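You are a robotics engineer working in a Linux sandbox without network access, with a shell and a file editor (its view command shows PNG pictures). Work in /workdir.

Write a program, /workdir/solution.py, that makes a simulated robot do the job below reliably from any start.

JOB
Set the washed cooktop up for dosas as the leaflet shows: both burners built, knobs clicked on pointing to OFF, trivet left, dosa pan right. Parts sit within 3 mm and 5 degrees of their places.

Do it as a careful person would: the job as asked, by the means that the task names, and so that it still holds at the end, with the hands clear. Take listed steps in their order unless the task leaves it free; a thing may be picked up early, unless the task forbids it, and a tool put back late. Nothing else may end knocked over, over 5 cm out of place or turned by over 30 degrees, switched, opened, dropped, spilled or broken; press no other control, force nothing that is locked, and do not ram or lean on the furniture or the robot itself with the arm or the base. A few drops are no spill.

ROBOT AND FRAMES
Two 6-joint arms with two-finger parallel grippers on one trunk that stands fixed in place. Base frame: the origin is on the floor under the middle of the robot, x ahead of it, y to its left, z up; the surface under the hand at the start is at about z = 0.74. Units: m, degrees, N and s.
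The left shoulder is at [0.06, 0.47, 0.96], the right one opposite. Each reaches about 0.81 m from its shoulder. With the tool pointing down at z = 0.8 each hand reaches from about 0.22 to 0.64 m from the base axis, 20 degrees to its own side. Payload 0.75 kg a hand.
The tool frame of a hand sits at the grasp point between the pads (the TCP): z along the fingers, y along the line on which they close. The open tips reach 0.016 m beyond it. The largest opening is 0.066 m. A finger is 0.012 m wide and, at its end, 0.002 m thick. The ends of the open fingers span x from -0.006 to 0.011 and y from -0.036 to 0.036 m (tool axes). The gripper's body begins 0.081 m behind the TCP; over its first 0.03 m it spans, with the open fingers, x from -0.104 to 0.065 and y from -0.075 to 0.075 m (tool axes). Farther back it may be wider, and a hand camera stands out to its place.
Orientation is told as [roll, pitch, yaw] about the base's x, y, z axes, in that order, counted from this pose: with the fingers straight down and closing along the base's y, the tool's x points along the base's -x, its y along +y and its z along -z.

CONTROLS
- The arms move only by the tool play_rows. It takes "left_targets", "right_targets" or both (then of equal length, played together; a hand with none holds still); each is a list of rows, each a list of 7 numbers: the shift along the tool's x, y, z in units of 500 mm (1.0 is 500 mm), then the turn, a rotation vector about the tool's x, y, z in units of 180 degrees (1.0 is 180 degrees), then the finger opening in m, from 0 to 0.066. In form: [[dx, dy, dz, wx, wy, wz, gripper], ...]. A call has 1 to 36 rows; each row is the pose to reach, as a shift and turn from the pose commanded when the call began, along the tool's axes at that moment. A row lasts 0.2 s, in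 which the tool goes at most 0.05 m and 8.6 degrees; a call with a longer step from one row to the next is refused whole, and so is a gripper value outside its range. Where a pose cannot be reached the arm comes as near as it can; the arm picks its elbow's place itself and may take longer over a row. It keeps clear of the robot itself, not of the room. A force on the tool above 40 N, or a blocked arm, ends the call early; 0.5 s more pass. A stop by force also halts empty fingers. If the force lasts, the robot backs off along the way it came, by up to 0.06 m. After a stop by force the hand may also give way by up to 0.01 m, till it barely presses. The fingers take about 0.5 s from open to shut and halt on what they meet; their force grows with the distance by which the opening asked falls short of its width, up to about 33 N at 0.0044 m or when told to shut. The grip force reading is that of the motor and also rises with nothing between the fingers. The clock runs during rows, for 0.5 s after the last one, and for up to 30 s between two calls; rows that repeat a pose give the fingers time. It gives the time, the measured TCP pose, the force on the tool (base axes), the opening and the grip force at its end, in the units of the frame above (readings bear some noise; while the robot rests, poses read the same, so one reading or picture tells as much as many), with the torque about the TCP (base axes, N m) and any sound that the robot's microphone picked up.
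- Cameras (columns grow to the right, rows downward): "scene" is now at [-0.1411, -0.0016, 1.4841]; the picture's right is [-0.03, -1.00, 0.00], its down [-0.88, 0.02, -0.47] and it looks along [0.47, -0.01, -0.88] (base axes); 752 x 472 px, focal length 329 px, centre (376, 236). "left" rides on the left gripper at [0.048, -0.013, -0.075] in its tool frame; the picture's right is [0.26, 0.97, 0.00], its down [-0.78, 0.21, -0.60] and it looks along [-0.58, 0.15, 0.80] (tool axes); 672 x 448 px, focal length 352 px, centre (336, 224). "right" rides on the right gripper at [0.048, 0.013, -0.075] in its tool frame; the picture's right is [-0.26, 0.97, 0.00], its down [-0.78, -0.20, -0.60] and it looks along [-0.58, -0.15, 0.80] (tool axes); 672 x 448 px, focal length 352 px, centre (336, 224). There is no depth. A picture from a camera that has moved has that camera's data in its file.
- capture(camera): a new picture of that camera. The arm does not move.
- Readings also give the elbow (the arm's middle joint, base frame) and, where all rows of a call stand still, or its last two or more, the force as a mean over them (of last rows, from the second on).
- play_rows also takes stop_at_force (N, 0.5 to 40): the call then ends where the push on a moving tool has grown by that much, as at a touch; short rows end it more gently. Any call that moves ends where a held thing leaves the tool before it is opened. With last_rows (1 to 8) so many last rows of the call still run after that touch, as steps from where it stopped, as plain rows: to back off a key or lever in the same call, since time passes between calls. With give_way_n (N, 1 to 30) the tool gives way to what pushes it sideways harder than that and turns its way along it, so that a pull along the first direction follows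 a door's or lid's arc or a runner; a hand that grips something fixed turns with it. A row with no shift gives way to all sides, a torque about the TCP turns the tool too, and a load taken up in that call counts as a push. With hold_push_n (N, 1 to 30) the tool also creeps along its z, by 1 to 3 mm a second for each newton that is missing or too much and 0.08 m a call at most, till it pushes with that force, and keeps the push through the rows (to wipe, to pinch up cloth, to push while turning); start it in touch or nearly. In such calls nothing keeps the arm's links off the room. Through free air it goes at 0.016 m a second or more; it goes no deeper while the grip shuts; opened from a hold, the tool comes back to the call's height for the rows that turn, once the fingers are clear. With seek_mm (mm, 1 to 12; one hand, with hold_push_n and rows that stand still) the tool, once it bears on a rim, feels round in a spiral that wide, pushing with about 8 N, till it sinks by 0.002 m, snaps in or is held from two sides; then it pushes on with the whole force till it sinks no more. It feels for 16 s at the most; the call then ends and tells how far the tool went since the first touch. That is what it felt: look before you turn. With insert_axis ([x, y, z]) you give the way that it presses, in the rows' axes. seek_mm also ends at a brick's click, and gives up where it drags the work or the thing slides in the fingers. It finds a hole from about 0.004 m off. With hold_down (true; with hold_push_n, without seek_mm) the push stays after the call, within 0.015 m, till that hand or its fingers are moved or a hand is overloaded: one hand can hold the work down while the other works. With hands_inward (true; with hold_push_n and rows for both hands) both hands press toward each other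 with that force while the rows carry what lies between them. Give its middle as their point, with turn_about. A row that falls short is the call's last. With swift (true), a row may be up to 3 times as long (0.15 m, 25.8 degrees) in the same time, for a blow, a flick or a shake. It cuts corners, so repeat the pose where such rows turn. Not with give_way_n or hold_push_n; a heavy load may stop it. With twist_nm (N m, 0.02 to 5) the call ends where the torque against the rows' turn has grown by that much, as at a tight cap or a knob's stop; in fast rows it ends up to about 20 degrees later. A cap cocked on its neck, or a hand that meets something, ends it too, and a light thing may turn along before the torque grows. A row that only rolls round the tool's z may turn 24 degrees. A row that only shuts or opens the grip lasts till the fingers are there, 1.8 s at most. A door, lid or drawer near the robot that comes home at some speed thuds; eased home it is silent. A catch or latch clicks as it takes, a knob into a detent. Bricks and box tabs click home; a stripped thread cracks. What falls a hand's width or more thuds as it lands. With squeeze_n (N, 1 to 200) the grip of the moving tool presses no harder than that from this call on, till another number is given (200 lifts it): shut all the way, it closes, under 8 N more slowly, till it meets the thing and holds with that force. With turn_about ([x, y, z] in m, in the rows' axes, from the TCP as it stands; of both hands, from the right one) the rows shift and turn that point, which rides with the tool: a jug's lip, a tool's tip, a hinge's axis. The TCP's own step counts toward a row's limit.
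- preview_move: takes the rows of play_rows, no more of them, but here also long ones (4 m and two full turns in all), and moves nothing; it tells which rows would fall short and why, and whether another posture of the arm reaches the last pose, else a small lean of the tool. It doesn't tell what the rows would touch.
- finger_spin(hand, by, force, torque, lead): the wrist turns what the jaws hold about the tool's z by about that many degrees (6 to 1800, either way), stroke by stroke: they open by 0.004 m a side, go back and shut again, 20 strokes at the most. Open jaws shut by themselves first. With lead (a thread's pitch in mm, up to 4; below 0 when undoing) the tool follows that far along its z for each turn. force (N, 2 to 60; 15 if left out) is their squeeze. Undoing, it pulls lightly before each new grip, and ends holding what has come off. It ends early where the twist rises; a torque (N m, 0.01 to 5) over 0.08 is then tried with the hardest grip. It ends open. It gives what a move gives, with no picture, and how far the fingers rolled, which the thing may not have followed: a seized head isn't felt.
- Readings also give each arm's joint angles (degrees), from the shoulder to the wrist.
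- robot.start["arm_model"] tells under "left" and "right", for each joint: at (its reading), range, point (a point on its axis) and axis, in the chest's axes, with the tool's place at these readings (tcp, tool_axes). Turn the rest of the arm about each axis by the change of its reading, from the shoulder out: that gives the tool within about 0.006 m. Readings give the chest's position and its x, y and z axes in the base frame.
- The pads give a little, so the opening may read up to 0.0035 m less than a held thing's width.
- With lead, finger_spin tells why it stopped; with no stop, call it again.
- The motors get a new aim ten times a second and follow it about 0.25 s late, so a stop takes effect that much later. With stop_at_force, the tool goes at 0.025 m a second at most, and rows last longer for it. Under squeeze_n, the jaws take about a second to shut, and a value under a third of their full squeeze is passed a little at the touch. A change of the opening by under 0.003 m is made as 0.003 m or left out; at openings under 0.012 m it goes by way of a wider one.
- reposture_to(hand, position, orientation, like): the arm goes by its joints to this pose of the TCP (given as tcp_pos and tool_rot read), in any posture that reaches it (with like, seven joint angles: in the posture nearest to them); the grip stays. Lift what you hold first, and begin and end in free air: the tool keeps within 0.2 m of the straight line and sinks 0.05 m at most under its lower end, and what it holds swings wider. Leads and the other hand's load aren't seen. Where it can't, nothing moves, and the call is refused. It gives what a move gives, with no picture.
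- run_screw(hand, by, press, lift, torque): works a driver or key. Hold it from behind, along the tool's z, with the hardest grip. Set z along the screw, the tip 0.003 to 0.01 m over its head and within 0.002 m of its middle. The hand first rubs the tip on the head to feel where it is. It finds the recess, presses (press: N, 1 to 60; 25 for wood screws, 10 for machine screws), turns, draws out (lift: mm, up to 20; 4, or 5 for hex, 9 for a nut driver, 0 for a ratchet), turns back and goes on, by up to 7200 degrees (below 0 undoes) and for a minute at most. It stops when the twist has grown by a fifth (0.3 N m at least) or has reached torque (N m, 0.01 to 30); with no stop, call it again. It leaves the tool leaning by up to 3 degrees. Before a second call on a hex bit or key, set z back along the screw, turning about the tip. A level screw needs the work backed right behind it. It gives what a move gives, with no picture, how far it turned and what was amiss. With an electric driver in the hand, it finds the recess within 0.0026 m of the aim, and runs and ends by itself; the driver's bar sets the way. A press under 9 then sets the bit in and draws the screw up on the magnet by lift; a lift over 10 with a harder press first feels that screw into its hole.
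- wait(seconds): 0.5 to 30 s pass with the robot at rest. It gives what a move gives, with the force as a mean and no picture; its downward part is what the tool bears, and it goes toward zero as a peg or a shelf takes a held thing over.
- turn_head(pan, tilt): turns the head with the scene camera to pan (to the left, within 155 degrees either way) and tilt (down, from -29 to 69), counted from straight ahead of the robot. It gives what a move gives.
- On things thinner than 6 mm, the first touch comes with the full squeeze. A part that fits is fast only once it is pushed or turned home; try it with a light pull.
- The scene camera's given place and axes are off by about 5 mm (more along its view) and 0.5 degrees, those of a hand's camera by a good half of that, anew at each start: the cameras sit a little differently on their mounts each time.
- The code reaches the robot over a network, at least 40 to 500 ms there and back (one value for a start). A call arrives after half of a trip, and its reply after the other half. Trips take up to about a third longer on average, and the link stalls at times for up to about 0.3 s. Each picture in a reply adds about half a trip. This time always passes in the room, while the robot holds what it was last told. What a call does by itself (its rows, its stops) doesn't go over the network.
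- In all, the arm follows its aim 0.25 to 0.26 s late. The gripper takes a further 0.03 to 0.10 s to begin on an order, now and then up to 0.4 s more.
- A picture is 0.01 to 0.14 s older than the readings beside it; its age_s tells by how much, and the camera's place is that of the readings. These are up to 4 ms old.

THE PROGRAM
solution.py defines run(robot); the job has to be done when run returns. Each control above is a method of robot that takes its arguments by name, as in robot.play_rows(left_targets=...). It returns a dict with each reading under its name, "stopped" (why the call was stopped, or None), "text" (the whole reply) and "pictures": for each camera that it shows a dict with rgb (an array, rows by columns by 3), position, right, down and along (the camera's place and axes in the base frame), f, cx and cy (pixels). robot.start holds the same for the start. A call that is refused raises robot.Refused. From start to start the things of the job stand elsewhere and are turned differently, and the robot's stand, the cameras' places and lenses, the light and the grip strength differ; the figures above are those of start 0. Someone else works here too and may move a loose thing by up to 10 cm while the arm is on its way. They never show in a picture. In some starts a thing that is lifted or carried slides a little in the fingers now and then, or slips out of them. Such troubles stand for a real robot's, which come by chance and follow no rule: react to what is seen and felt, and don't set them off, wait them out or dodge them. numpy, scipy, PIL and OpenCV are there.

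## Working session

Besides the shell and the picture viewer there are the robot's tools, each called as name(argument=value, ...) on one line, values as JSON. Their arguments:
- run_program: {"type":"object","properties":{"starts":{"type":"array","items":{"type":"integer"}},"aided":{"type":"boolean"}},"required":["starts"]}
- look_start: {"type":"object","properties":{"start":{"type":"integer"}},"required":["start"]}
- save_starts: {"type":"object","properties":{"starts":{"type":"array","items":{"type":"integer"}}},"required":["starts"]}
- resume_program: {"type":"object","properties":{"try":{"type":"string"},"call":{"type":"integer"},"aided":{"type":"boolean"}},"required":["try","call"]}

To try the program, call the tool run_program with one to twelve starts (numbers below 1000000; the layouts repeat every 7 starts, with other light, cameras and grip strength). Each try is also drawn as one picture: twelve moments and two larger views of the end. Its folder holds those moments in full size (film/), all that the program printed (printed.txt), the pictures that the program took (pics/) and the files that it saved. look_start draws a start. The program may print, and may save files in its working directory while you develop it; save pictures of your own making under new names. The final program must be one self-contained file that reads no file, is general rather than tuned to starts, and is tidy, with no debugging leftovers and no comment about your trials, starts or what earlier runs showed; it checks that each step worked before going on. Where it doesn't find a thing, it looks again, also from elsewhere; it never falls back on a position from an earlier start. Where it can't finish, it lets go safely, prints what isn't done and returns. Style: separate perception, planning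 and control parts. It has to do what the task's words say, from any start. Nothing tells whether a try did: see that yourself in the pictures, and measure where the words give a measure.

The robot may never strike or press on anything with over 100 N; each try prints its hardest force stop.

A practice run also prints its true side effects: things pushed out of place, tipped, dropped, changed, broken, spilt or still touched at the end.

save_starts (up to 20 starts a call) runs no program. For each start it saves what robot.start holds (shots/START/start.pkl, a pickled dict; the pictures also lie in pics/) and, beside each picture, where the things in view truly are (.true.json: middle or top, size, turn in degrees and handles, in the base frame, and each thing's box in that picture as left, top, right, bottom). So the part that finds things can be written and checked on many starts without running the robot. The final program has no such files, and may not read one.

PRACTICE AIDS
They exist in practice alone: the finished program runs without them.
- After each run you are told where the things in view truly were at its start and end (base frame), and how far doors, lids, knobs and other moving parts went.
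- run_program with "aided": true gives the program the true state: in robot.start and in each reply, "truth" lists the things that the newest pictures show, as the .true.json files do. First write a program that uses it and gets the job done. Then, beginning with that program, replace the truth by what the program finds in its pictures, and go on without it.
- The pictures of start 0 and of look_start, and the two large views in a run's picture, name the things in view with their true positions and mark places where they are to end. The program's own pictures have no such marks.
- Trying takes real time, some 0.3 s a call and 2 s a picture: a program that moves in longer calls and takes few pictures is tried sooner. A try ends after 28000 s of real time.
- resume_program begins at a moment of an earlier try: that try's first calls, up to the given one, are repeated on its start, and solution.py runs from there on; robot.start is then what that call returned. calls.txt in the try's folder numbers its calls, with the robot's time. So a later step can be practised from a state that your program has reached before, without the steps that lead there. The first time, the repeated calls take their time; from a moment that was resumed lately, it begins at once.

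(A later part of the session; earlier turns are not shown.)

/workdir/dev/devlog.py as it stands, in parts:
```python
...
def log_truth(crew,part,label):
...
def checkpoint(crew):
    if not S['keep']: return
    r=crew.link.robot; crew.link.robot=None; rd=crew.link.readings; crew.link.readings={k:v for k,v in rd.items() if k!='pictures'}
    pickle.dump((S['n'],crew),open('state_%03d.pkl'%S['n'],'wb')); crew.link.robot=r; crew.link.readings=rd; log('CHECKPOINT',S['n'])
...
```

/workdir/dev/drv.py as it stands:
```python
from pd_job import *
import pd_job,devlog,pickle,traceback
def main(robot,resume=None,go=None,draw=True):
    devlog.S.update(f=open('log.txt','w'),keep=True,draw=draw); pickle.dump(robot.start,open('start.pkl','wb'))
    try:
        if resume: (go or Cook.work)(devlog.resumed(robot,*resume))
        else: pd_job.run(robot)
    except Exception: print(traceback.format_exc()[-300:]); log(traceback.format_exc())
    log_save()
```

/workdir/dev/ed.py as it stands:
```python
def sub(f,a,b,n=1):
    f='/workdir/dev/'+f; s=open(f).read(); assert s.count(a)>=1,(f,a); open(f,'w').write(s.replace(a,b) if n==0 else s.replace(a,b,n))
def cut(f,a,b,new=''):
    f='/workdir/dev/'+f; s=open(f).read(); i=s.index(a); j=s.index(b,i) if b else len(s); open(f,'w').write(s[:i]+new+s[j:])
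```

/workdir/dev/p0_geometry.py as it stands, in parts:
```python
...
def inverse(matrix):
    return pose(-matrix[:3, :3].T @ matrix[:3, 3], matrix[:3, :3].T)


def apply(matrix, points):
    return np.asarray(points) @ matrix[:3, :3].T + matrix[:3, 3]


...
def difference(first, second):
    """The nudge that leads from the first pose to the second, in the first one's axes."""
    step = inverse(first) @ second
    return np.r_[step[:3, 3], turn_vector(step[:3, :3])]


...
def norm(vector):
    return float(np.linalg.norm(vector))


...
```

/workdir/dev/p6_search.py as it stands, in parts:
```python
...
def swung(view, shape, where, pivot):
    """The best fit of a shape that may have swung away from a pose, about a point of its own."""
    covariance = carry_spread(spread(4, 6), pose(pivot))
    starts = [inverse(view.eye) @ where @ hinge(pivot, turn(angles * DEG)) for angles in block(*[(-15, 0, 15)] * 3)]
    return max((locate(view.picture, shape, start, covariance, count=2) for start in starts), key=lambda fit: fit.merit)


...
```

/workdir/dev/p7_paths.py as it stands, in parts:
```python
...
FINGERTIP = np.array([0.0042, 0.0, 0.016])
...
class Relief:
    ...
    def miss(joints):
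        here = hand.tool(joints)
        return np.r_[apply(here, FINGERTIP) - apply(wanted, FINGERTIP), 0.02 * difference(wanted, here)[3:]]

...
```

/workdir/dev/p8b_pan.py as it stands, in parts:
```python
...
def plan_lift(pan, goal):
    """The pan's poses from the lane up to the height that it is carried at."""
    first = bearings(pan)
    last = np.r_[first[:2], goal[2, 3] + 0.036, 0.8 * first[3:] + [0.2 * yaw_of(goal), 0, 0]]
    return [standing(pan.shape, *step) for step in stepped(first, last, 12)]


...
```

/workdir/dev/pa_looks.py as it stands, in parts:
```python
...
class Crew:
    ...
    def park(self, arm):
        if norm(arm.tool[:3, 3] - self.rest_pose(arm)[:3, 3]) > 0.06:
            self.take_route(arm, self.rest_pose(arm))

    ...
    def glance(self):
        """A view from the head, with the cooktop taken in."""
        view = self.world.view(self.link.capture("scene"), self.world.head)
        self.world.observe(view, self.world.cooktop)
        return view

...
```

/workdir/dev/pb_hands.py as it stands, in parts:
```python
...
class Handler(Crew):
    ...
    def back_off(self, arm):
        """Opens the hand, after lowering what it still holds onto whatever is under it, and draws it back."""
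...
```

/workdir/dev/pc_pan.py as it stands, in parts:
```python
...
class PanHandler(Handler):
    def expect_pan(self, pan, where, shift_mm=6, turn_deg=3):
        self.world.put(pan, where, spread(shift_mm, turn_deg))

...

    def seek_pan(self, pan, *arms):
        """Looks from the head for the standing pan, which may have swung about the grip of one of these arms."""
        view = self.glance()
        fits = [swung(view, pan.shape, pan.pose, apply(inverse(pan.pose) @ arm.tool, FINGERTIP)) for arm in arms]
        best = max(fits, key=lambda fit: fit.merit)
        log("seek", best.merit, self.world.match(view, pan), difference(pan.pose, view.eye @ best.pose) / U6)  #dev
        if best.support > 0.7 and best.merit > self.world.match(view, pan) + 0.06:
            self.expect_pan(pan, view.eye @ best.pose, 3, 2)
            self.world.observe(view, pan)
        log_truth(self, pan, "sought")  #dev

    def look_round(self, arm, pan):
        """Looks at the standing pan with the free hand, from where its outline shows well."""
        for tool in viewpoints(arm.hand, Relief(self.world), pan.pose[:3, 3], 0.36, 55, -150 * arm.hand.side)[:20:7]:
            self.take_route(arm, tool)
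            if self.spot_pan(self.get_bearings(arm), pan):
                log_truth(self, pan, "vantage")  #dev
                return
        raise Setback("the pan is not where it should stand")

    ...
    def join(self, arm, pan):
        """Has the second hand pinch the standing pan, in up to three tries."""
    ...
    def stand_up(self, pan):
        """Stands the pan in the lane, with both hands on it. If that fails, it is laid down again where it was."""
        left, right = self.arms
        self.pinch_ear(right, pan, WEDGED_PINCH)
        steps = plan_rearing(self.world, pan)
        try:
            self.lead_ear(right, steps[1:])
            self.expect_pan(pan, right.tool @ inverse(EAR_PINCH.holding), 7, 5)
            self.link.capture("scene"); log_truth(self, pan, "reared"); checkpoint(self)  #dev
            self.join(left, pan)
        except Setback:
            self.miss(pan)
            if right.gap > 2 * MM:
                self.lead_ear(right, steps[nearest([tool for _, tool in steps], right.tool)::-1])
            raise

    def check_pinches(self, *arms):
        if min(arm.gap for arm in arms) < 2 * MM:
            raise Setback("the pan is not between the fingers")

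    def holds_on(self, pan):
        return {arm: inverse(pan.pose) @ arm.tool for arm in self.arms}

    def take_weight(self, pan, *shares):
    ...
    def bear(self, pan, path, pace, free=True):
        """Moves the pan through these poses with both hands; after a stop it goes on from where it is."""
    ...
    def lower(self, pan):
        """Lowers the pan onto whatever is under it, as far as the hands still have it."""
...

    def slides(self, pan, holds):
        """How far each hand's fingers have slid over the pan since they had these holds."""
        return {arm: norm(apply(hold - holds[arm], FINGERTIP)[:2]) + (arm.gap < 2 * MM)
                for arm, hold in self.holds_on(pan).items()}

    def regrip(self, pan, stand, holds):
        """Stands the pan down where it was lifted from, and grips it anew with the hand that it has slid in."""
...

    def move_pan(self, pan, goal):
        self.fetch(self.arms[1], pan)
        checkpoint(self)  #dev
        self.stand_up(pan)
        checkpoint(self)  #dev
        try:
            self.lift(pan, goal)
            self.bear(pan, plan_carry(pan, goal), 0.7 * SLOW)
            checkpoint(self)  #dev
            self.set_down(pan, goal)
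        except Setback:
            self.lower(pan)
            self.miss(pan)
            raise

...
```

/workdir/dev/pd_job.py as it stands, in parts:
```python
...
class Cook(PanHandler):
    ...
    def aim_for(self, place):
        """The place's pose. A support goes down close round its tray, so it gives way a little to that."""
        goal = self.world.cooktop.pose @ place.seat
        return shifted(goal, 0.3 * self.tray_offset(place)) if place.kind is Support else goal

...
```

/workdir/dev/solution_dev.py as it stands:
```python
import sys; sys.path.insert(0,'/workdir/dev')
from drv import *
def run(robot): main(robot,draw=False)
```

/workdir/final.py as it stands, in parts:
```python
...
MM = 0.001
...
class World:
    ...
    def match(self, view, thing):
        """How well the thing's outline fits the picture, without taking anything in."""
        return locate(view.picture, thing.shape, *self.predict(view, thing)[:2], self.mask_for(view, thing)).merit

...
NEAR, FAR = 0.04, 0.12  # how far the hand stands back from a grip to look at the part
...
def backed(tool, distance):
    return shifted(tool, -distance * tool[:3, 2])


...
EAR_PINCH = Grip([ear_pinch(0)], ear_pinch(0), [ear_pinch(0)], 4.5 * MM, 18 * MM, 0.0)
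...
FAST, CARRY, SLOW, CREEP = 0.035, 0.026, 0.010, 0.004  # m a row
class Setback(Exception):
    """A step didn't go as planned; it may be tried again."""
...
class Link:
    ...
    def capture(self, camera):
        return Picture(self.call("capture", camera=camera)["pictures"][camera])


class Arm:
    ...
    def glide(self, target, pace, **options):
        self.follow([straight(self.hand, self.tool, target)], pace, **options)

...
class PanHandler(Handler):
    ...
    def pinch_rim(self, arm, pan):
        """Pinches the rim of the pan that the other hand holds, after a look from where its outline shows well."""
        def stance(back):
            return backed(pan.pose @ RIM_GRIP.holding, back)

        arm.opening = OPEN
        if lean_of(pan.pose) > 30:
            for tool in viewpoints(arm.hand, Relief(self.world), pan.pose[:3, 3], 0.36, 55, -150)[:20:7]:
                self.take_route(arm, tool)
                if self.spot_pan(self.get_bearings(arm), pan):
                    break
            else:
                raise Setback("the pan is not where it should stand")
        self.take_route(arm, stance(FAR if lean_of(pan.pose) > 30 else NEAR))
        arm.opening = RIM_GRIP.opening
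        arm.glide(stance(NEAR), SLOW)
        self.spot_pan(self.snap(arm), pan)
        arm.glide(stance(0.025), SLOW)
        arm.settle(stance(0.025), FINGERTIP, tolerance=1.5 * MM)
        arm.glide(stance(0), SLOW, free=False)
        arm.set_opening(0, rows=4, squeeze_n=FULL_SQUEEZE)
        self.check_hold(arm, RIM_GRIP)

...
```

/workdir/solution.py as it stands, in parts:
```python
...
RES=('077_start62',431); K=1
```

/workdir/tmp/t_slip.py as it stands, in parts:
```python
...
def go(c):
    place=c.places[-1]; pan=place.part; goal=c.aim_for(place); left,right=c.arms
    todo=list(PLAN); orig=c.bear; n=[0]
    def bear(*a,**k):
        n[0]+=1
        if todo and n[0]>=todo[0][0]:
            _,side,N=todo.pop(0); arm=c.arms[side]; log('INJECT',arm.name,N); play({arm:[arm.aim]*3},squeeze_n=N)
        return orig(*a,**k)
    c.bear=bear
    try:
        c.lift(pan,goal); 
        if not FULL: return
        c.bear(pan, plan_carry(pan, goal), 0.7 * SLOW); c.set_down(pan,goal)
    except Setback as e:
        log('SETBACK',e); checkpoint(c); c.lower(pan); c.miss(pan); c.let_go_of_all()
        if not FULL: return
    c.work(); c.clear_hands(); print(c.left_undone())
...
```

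View /workdir/runs/085_start62/film.png

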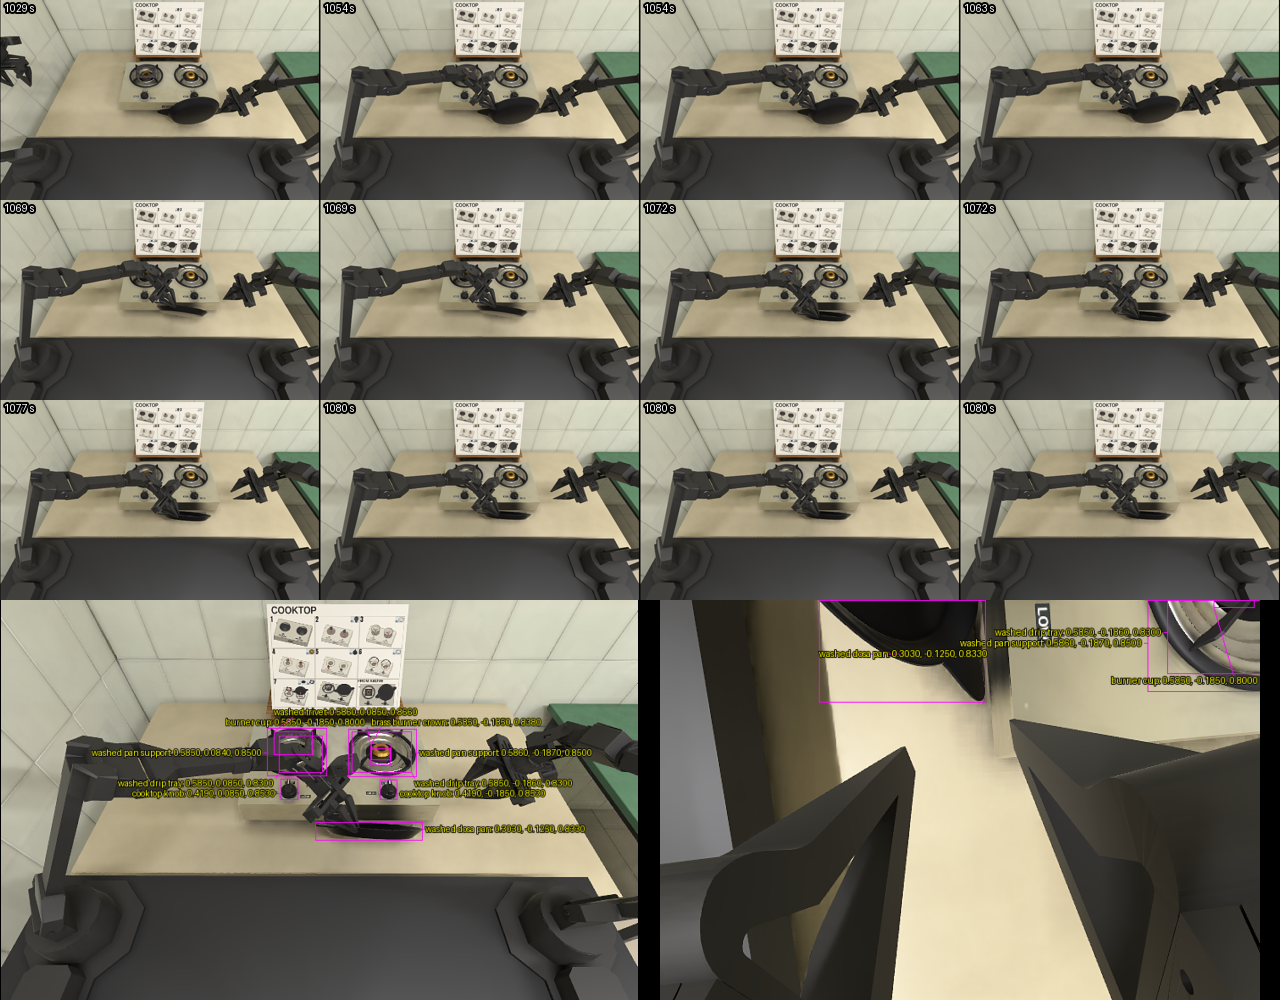

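```bash
cd /workdir; sed -n 1,75p dev/p7_paths.py; cat > tmp/t_rl2.py <<'E'
import sys; sys.path.insert(0,'/workdir/dev')
from drv import *
def go(c):
    place=c.places[-1]; pan=place.part; goal=c.aim_for(place); left,right=c.arms
    def show(i):
        c.link.capture('scene'); t=[t for t in devlog.S['truth'] if 'dosa' in t['name']][0]; R=c.link.readings
        print(i,t['centre'],t['yaw'],t['tilt'],[round(a.gap*1000,1) for a in c.arms],R['left_contact_force'], (apply(left.tool,FINGERTIP)/MM).round())
    c.miss(pan); c.back_off(left); show('off'); c.park(right); c.park(left); show('parked'); checkpoint(c); print(devlog.S['n'])
def run(robot): main(robot,RES,go,draw=False)
E
(cat tmp/t_rl2.py; echo "RES=('085_start62',450)") > solution.py
```

```text
from p6_search import *  #dev

# ======================================================================================
# Planning 1: what stands in the way, and paths that keep clear of it.
# ======================================================================================

OPEN = 0.066
FINGERTIP = np.array([0.0042, 0.0, 0.016])
EASE = 0.012 * UP


def lattice(xs, ys, zs, step=0.015):
    axes = [np.linspace(low, high, int(np.ceil((high - low) / step)) + 1) for low, high in (xs, ys, zs)]
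    return block(*axes)


def shell(xs, ys, zs):
    points = lattice(xs, ys, zs)
    return points[np.isclose(points[:, :, None], np.array([xs, ys, zs])).any((1, 2))]


BODY = np.vstack([shell((-0.104, 0.065), (-0.075, 0.075), (-0.115, -0.081)),
                  shell((0.03, 0.07), (-0.035, 0.035), (-0.1, -0.066)),
                  lattice((-0.11, 0.07), (-0.06, 0.06), (-0.15, -0.15), 0.03),
                  lattice((-0.05, 0.05), (-0.05, 0.05), (-0.24, -0.24), 0.05)])


def finger_points(gap, shares=(0, 0.1, 0.2, 0.35, 0.5, 0.75, 1, 1.25)):
    """Points along the edges of both fingers, in the tool frame."""
    tip = np.array([(-0.6, 0, 16), (9, 0, 16), (9, 2.5, 16), (-0.6, 2.5, 16)])
    root = np.array([(-21, 5, -40), (21, 5, -40), (21, 27, -40), (-21, 27, -40)])
    points = np.vstack([tip + share * (root - tip) for share in shares])
    return np.vstack([Fingers(gap).points(points, side) for side in (-1, 1)])


class Relief:
    """The height of the table and of all that stands on it, as a map."""
    CELL, CORNER, SIZE = 0.0025, np.array([-0.3, -1.0]), (600, 800)

    def __init__(self, world, without=()):
        cooktop = world.cooktop.pose
        self.heights = np.full(self.SIZE, world.table_height, np.float32)
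        self.paint(apply(cooktop, Cooktop.hulls[0]))
        for y in (-Cooktop.BURNER_Y, Cooktop.BURNER_Y):
            self.paint(apply(cooktop, rim_points(Cooktop.WELL_RADIUS, Cooktop.SOCKET_TOP, 40, (0, y))), sunk=True)
            self.paint(apply(cooktop, rim_points(0.004, 0.017, 8, (Cooktop.DIAL_X, y))))
        for hull in Cooktop.SURROUNDINGS:
            self.paint(apply(cooktop, hull))
        for hull in (PLATFORM, *ARM_BASES):
            self.paint(hull)
        for part in world.parts:
            if part.pose is not None and part.holder is None and part not in without:
                for hull in part.shape.hulls:
                    self.paint(apply(part.pose, hull))
        self._widened = {}

    def cells(self, points):
        return np.rint((points[..., :2] - self.CORNER) / self.CELL).astype(np.int32)

    def paint(self, hull, sunk=False):
        cells = self.cells(hull).clip(0, np.subtract(self.SIZE, 1))
        low, high = cells.min(0), cells.max(0) + 1
        patch, top = self.heights[low[0]:high[0], low[1]:high[1]], hull[:, 2].max()
        mask = np.zeros(patch.shape, np.uint8)
        cv2.fillConvexPoly(mask, cv2.convexHull(np.int32((cells - low)[:, ::-1])), 1)
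        patch[(mask > 0) & (sunk | (patch < top))] = top

    def above(self, points, berth):
        """The points' heights over the highest thing within `berth` of each."""
        radius = round(berth / self.CELL)
        if radius not in self._widened:
            self._widened[radius] = widened(self.heights, radius)
        cells = self.cells(points).clip(0, np.subtract(self.SIZE, 1))
        return points[..., 2] - self._widened[radius][cells[..., 0], cells[..., 1]]
```

resume_program(try="085_start62", call=450, aided=true)

```text
start 62: the program ran to its end; ended at 1095 s after 6 calls; force stops 0; side effects: hob pan is still touched; picture: runs/086_start62/film.png
truly, at the start (base frame, m): burner cup middle [0.317, 0.074, 0.776], turned -100.0 degrees; washed drip tray middle [0.285, 0.223, 0.747], turned -89.0 degrees; brass burner crown middle [0.335, -0.155, 0.748], turned -97.0 degrees; washed pan support middle [0.674, 0.35, 0.755], turned -76.0 degrees; burner cup middle [0.337, -0.024, 0.776], turned -91.0 degrees; washed drip tray middle [0.31, -0.475, 0.747], turned -91.0 degrees; brass burner crown middle [0.25, -0.068, 0.748], turned -85.0 degrees; washed pan support middle [0.378, 0.457, 0.755], turned -51.0 degrees; washed trivet middle [0.244, -0.286, 0.745], turned -89.0 degrees; washed dosa pan middle [0.652, -0.515, 0.753], turned 23.0 degrees; cooktop knob middle [0.232, 0.055, 0.756], turned -71.0 degrees; cooktop knob middle [0.241, -0.171, 0.756], turned -179.0 degrees
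truly, at the end (base frame, m): burner cup middle [0.586, 0.085, 0.8], turned -140.0 degrees; washed drip tray middle [0.585, 0.085, 0.83], turned -60.0 degrees; brass burner crown middle [0.585, -0.185, 0.838], turned -96.0 degrees; washed pan support middle [0.586, -0.187, 0.85], turned -135.0 degrees; burner cup middle [0.585, -0.185, 0.8], turned -41.0 degrees; washed drip tray middle [0.585, -0.186, 0.83], turned 77.0 degrees; brass burner crown middle [0.585, 0.085, 0.838], turned 5.0 degrees; washed pan support middle [0.585, 0.084, 0.85], turned 135.0 degrees; washed trivet middle [0.586, 0.085, 0.866], turned -90.0 degrees; washed dosa pan middle [0.276, -0.124, 0.793], turned -54.0 degrees; cooktop knob middle [0.419, 0.085, 0.853], turned -90.0 degrees; cooktop knob middle [0.419, -0.185, 0.853], turned -91.0 degrees
off [0.276, -0.124, 0.793] -54.0 24 [24.0, 34.0] [-4.0, 3.4, -1.3] [268. -46. 942.]
parked [0.276, -0.124, 0.793] -54.0 24 [24.0, 34.0] [-1.2, -1.0, 0.0] [ 277.  520. 1065.]
456
```

```bash
cd /workdir; python3 - <<'E'
import cv2
im=cv2.imread('runs/086_start62/film.png'); cv2.imwrite('tmp/a.png',cv2.resize(im[600:,:640],None,fx=1.6,fy=1.6))
E
sed -n 25,34p dev/p4_shapes.py
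```

```text
def block(xs, ys, zs):
    return np.array([(x, y, z) for x in xs for y in ys for z in zs], float)


PLATFORM = block((-0.3, 0.185), (-0.62, 0.62), (0.835,))
ARM_BASES = [rim_points(0.11, 1.0, centre=(0.06, 0.47 * side)) for side in (-1, 1)]
CUP_ON_ITS_SIDE = pose((-0.038, 0, 0.01435), rot_y(73.1))


class Cooktop:
```

View /workdir/tmp/a.png

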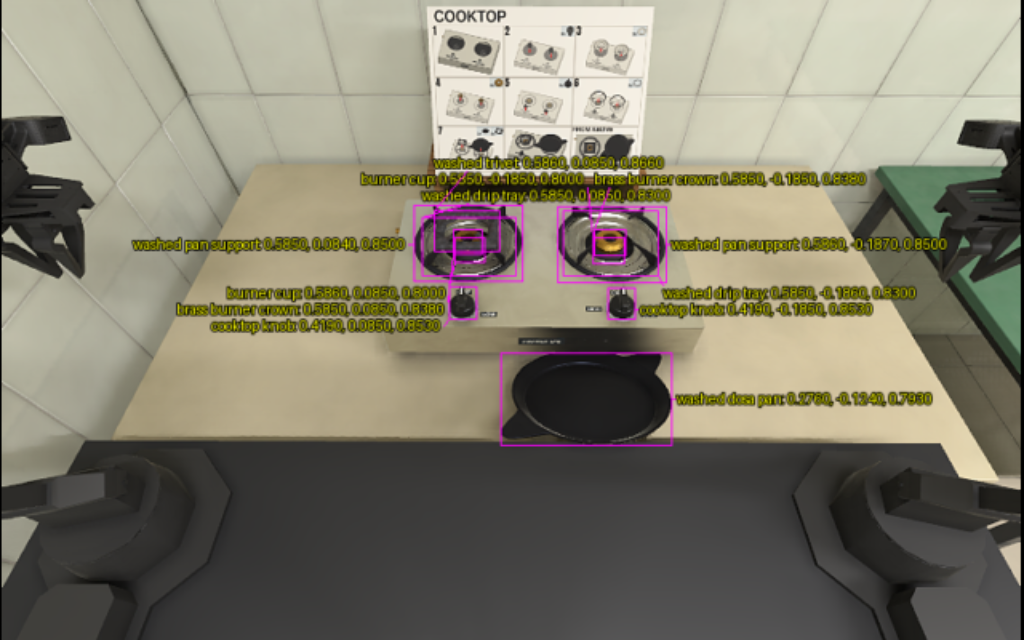

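```bash
cd /workdir/dev; python3 - <<'E'
from ed import *
cut('pc_pan.py','''    def slides(self, pan, holds):''','''    def move_pan(self, pan, goal):''','''    def regrip(self, pan, stand, ear_hold):
        """Stands the pan down where it was lifted from, and takes its rim anew."""
        left, right = self.arms
        self.check_pinches(right)
        self.lower(pan)
        right.load, right.bias = -3.0, np.zeros(6)
        self.back_off(left)
        left.glide(backed(left.tool, NEAR), SLOW)
        right.glide(stand @ ear_hold, SLOW, free=False)
        self.expect_pan(pan, right.tool @ inverse(ear_hold), 7, 5)
        self.seek_pan(pan)
        self.join(left, pan)

    def lift(self, pan, goal):
        """Lifts the standing pan out of the lane, and sees on the way that its rim doesn't slide in the fingers."""
        left, right = self.arms
        for tries_left in (3, 2, 1, 0):
            stand, holds, path = pan.pose, self.holds_on(pan), plan_lift(pan, goal)
            try:
                self.take_weight(pan, 0.35, 0.7, 1)
                for stage in (path[:3], path[3:]):
                    self.bear(pan, stage, 0.7 * SLOW)
                    self.seek_pan(pan)
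                    log("slides", [norm(apply(self.holds_on(pan)[arm] - holds[arm], FINGERTIP)[:2]) / MM for arm in self.arms])  #dev
                    if norm(apply(self.holds_on(pan)[left] - holds[left], FINGERTIP)[:2]) > 15 * MM:
                        raise Setback("the pan slides in the fingers")
                return
            except Setback as setback:
                log("SETBACK in lift", setback)  #dev
                if not tries_left:
                    raise
                self.regrip(pan, stand, holds[right])

''')
cut('pc_pan.py','''    def seek_pan(self, pan, *arms):''','''    def look_round(self, arm, pan):''','''    def seek_pan(self, pan):
        """Looks from the head whether the standing pan has swung about the pinched ear."""
        view = self.glance()
        fit = swung(view, pan.shape, pan.pose, apply(EAR_PINCH.holding, FINGERTIP))
        log("seek", fit.merit, fit.support, self.world.match(view, pan), difference(pan.pose, view.eye @ fit.pose) / U6)  #dev
        if fit.support > 0.6 and fit.merit > self.world.match(view, pan) + 0.1:
            self.expect_pan(pan, view.eye @ fit.pose, 5, 3)
        log_truth(self, pan, "sought")  #dev

''')
sub('pc_pan.py','0.36, 55, -150 * arm.hand.side)','0.36, 55, -150)')
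E
grep -n "except Setback as setback" p*.py; cat build.py; cd ..; sed -i 's/    c.bear=bear/    Cook.bear=lambda s,*a,**k: bear(*a,**k)/' tmp/t_slip.py; (cat tmp/t_slip.py; echo "RES=('077_start60',415); FULL=1; PLAN=[(2,0,3)]") > solution.py
```

```text
pc_pan.py:137:            except Setback as setback:
pc_pan.py:282:            except Setback as setback:
pd_job.py:120:            except Setback as setback:
pd_job.py:167:            except Setback as setback:
"""Concatenates the dev parts into one file."""
import glob,re,sys,os
HEAD='''"""Sets a washed cooktop up for dosas.

Perception fits outline models of the cooktop and its parts to the pictures, in one filter that also calibrates
the arms and cameras. Planning picks a hand, a grip and a clear path for each part. Control moves the soft arms,
checks every step, and corrects each part until it is seen to sit in its place.
"""
'''
out=[]
for f in sorted(glob.glob('/workdir/dev/p[0-9a-z]*_*.py'),key=lambda f:os.path.basename(f).split('_')[0]):
    lines=[l for l in open(f).read().split('\n') if not l.endswith('#dev')]
    out.append('\n'.join(lines).strip('\n'))
s=HEAD+'\n\n\n'.join(out)+'\n'
open(sys.argv[1] if len(sys.argv)>1 else '/workdir/final.py','w').write(s)
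print(len(s.split('\n')),'lines; longest',max(map(len,s.split('\n'))),'; log refs',len(re.findall(r'\blog(_\w+)?\(|U6|checkpoint',s)))
```

resume_program(try="077_start60", call=415, aided=true)

```text
start 60: the program ran to its end; ended at 1400 s after 109 calls; force stops 0; side effects: none; picture: runs/087_start60/film.png
truly, at the start (base frame, m): burner cup middle [0.372, 0.129, 0.776], turned -101.0 degrees; washed drip tray middle [0.322, 0.268, 0.747], turned -90.0 degrees; brass burner crown middle [0.375, -0.067, 0.748], turned -125.0 degrees; washed pan support middle [0.702, 0.396, 0.755], turned -62.0 degrees; burner cup middle [0.375, 0.034, 0.776], turned -85.0 degrees; washed drip tray middle [0.336, -0.459, 0.747], turned -90.0 degrees; brass burner crown middle [0.288, -0.023, 0.748], turned -95.0 degrees; washed pan support middle [0.4, 0.527, 0.755], turned -42.0 degrees; washed trivet middle [0.293, -0.246, 0.745], turned -95.0 degrees; washed dosa pan middle [0.648, -0.463, 0.753], turned 7.0 degrees; cooktop knob middle [0.291, 0.063, 0.756], turned -36.0 degrees; cooktop knob middle [0.272, -0.107, 0.756], turned -175.0 degrees
truly, at the end (base frame, m): burner cup middle [0.635, 0.135, 0.8], turned -131.0 degrees; washed drip tray middle [0.636, 0.135, 0.83], turned 60.0 degrees; washed pan support middle [0.636, -0.134, 0.85], turned -135.0 degrees; washed drip tray middle [0.636, -0.136, 0.83], turned -20.0 degrees; brass burner crown middle [0.634, 0.135, 0.838], turned -42.0 degrees; washed pan support middle [0.635, 0.135, 0.85], turned 135.0 degrees; washed trivet middle [0.636, 0.136, 0.866], turned -88.0 degrees; washed dosa pan middle [0.635, -0.136, 0.879], turned -65.0 degrees; cooktop knob middle [0.469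, 0.135, 0.853], turned -89.0 degrees; cooktop knob middle [0.469, -0.135, 0.853], turned -91.0 degrees
[]
```

```bash
cd /workdir; grep "INJECT\|seek\|slides\|sought\|SETBACK\|lower\|TRUTH join\|TRUTH vant\|gap\|Trace\|Error" runs/087_start60/log.txt | cut -c1-170 | head -50
```

```text
[421 1159s] seek 0.841 0.843 0.797 [ 2.09  1.06 -2.21  0.34 -0.28 -0.75]
[421 1159s] TRUTH sought Pan [ 317. -160.  900.] z [ 754. 1045.] yaw -82 tilt 78 | est-true [1.53 3.3  3.09] dyaw 5.74 lean 78.7
[421 1159s] slides [1.5735673625106477, 0.8297035554172908]
[421 1159s] INJECT left 3
[425 1166s] SETBACK in lift the pan is not between the fingers
[425 1166s] lower 54.4
[431 1181s] seek 0.867 0.869 0.868 [ 1.73 -0.46  1.23  0.78  0.75 -0.2 ]
[431 1181s] TRUTH sought Pan [ 327. -162.  860.] z [ 710. 1010.] yaw -87 tilt 78 | est-true [-1.05  2.96  1.41] dyaw 7.94 lean 79
[433 1188s] TRUTH vantage Pan [ 327. -162.  860.] z [ 710. 1010.] yaw -87 tilt 78 | est-true [0.85 1.57 0.88] dyaw 7.61 lean 78.6
[436 1198s] TRUTH join Pan [ 327. -162.  860.] z [ 711. 1010.] yaw -87 tilt 78 | est-true [1.12 1.79 1.89] dyaw 7.88 lean 78.6
[439 1206s] rim gap 6
[445 1215s] seek 0.839 0.842 0.747 [ 2.73  0.6  -3.5   0.6  -0.7  -0.83]
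[445 1215s] TRUTH sought Pan [ 321. -164.  896.] z [ 752. 1041.] yaw -82 tilt 78 | est-true [3.49 4.15 3.45] dyaw 5.35 lean 78.8
[445 1215s] slides [1.548579606381952, 0.831401920707062]
[448 1223s] seek 0.848 0.85 0.768 [ 2.66  1.12 -3.62  0.76 -0.83 -0.6 ]
[448 1223s] TRUTH sought Pan [ 326. -164. 1009.] z [ 876. 1143.] yaw -82 tilt 63 | est-true [2.44 4.31 4.69] dyaw 4.32 lean 63.4
[448 1223s] slides [1.2282764963751742, 1.4490207839459022]
[479 1301s] ear gap 4
[482 1310s] TRUTH join Pan [ 637. -136.  879.] z [866. 892.] yaw -66 tilt 0 | est-true [-0.58  3.6   2.15] dyaw 0.429 lean 0.274
[486 1320s] rim gap 6.5
```

```bash
cd /workdir/dev; python3 - <<'E'
from ed import *
sub('pc_pan.py','self.world.match(view, pan) + 0.1:','self.world.match(view, pan) + 0.15:')
for f in ('pc_pan.py','pd_job.py'):
    sub(f,'except Setback as setback:','except Setback:',0)
    sub(f,', setback',', why()',0)
open('devlog.py','a').write('\ndef why():\n    import sys; return sys.exc_info()[1]\n')
E
grep -n "why()\|setback" p*.py | cut -c1-150; head -12 p0_geometry.py; cd ..; python3 dev/build.py final.py; cp dev/solution_dev.py solution.py
```

```text
pc_pan.py:138:                log("SETBACK in join", why())  #dev
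pc_pan.py:283:                log("SETBACK in lift", why())  #dev
pd_job.py:121:                log("SETBACK in put", why(), arm.gap / MM)  #dev
pd_job.py:168:                log("SETBACK", why())  #dev
import copy
import math
from contextlib import suppress
from dataclasses import dataclass, replace
from functools import cached_property, partial, reduce
from itertools import groupby, product

import cv2
import numpy as np
from scipy.linalg import block_diag
from scipy.spatial.transform import Rotation
from devlog import log, log_fit, log_call, log_save, log_truth, log_misfit, U6, checkpoint  #dev
2878 lines; longest 131 ; log refs 0
```

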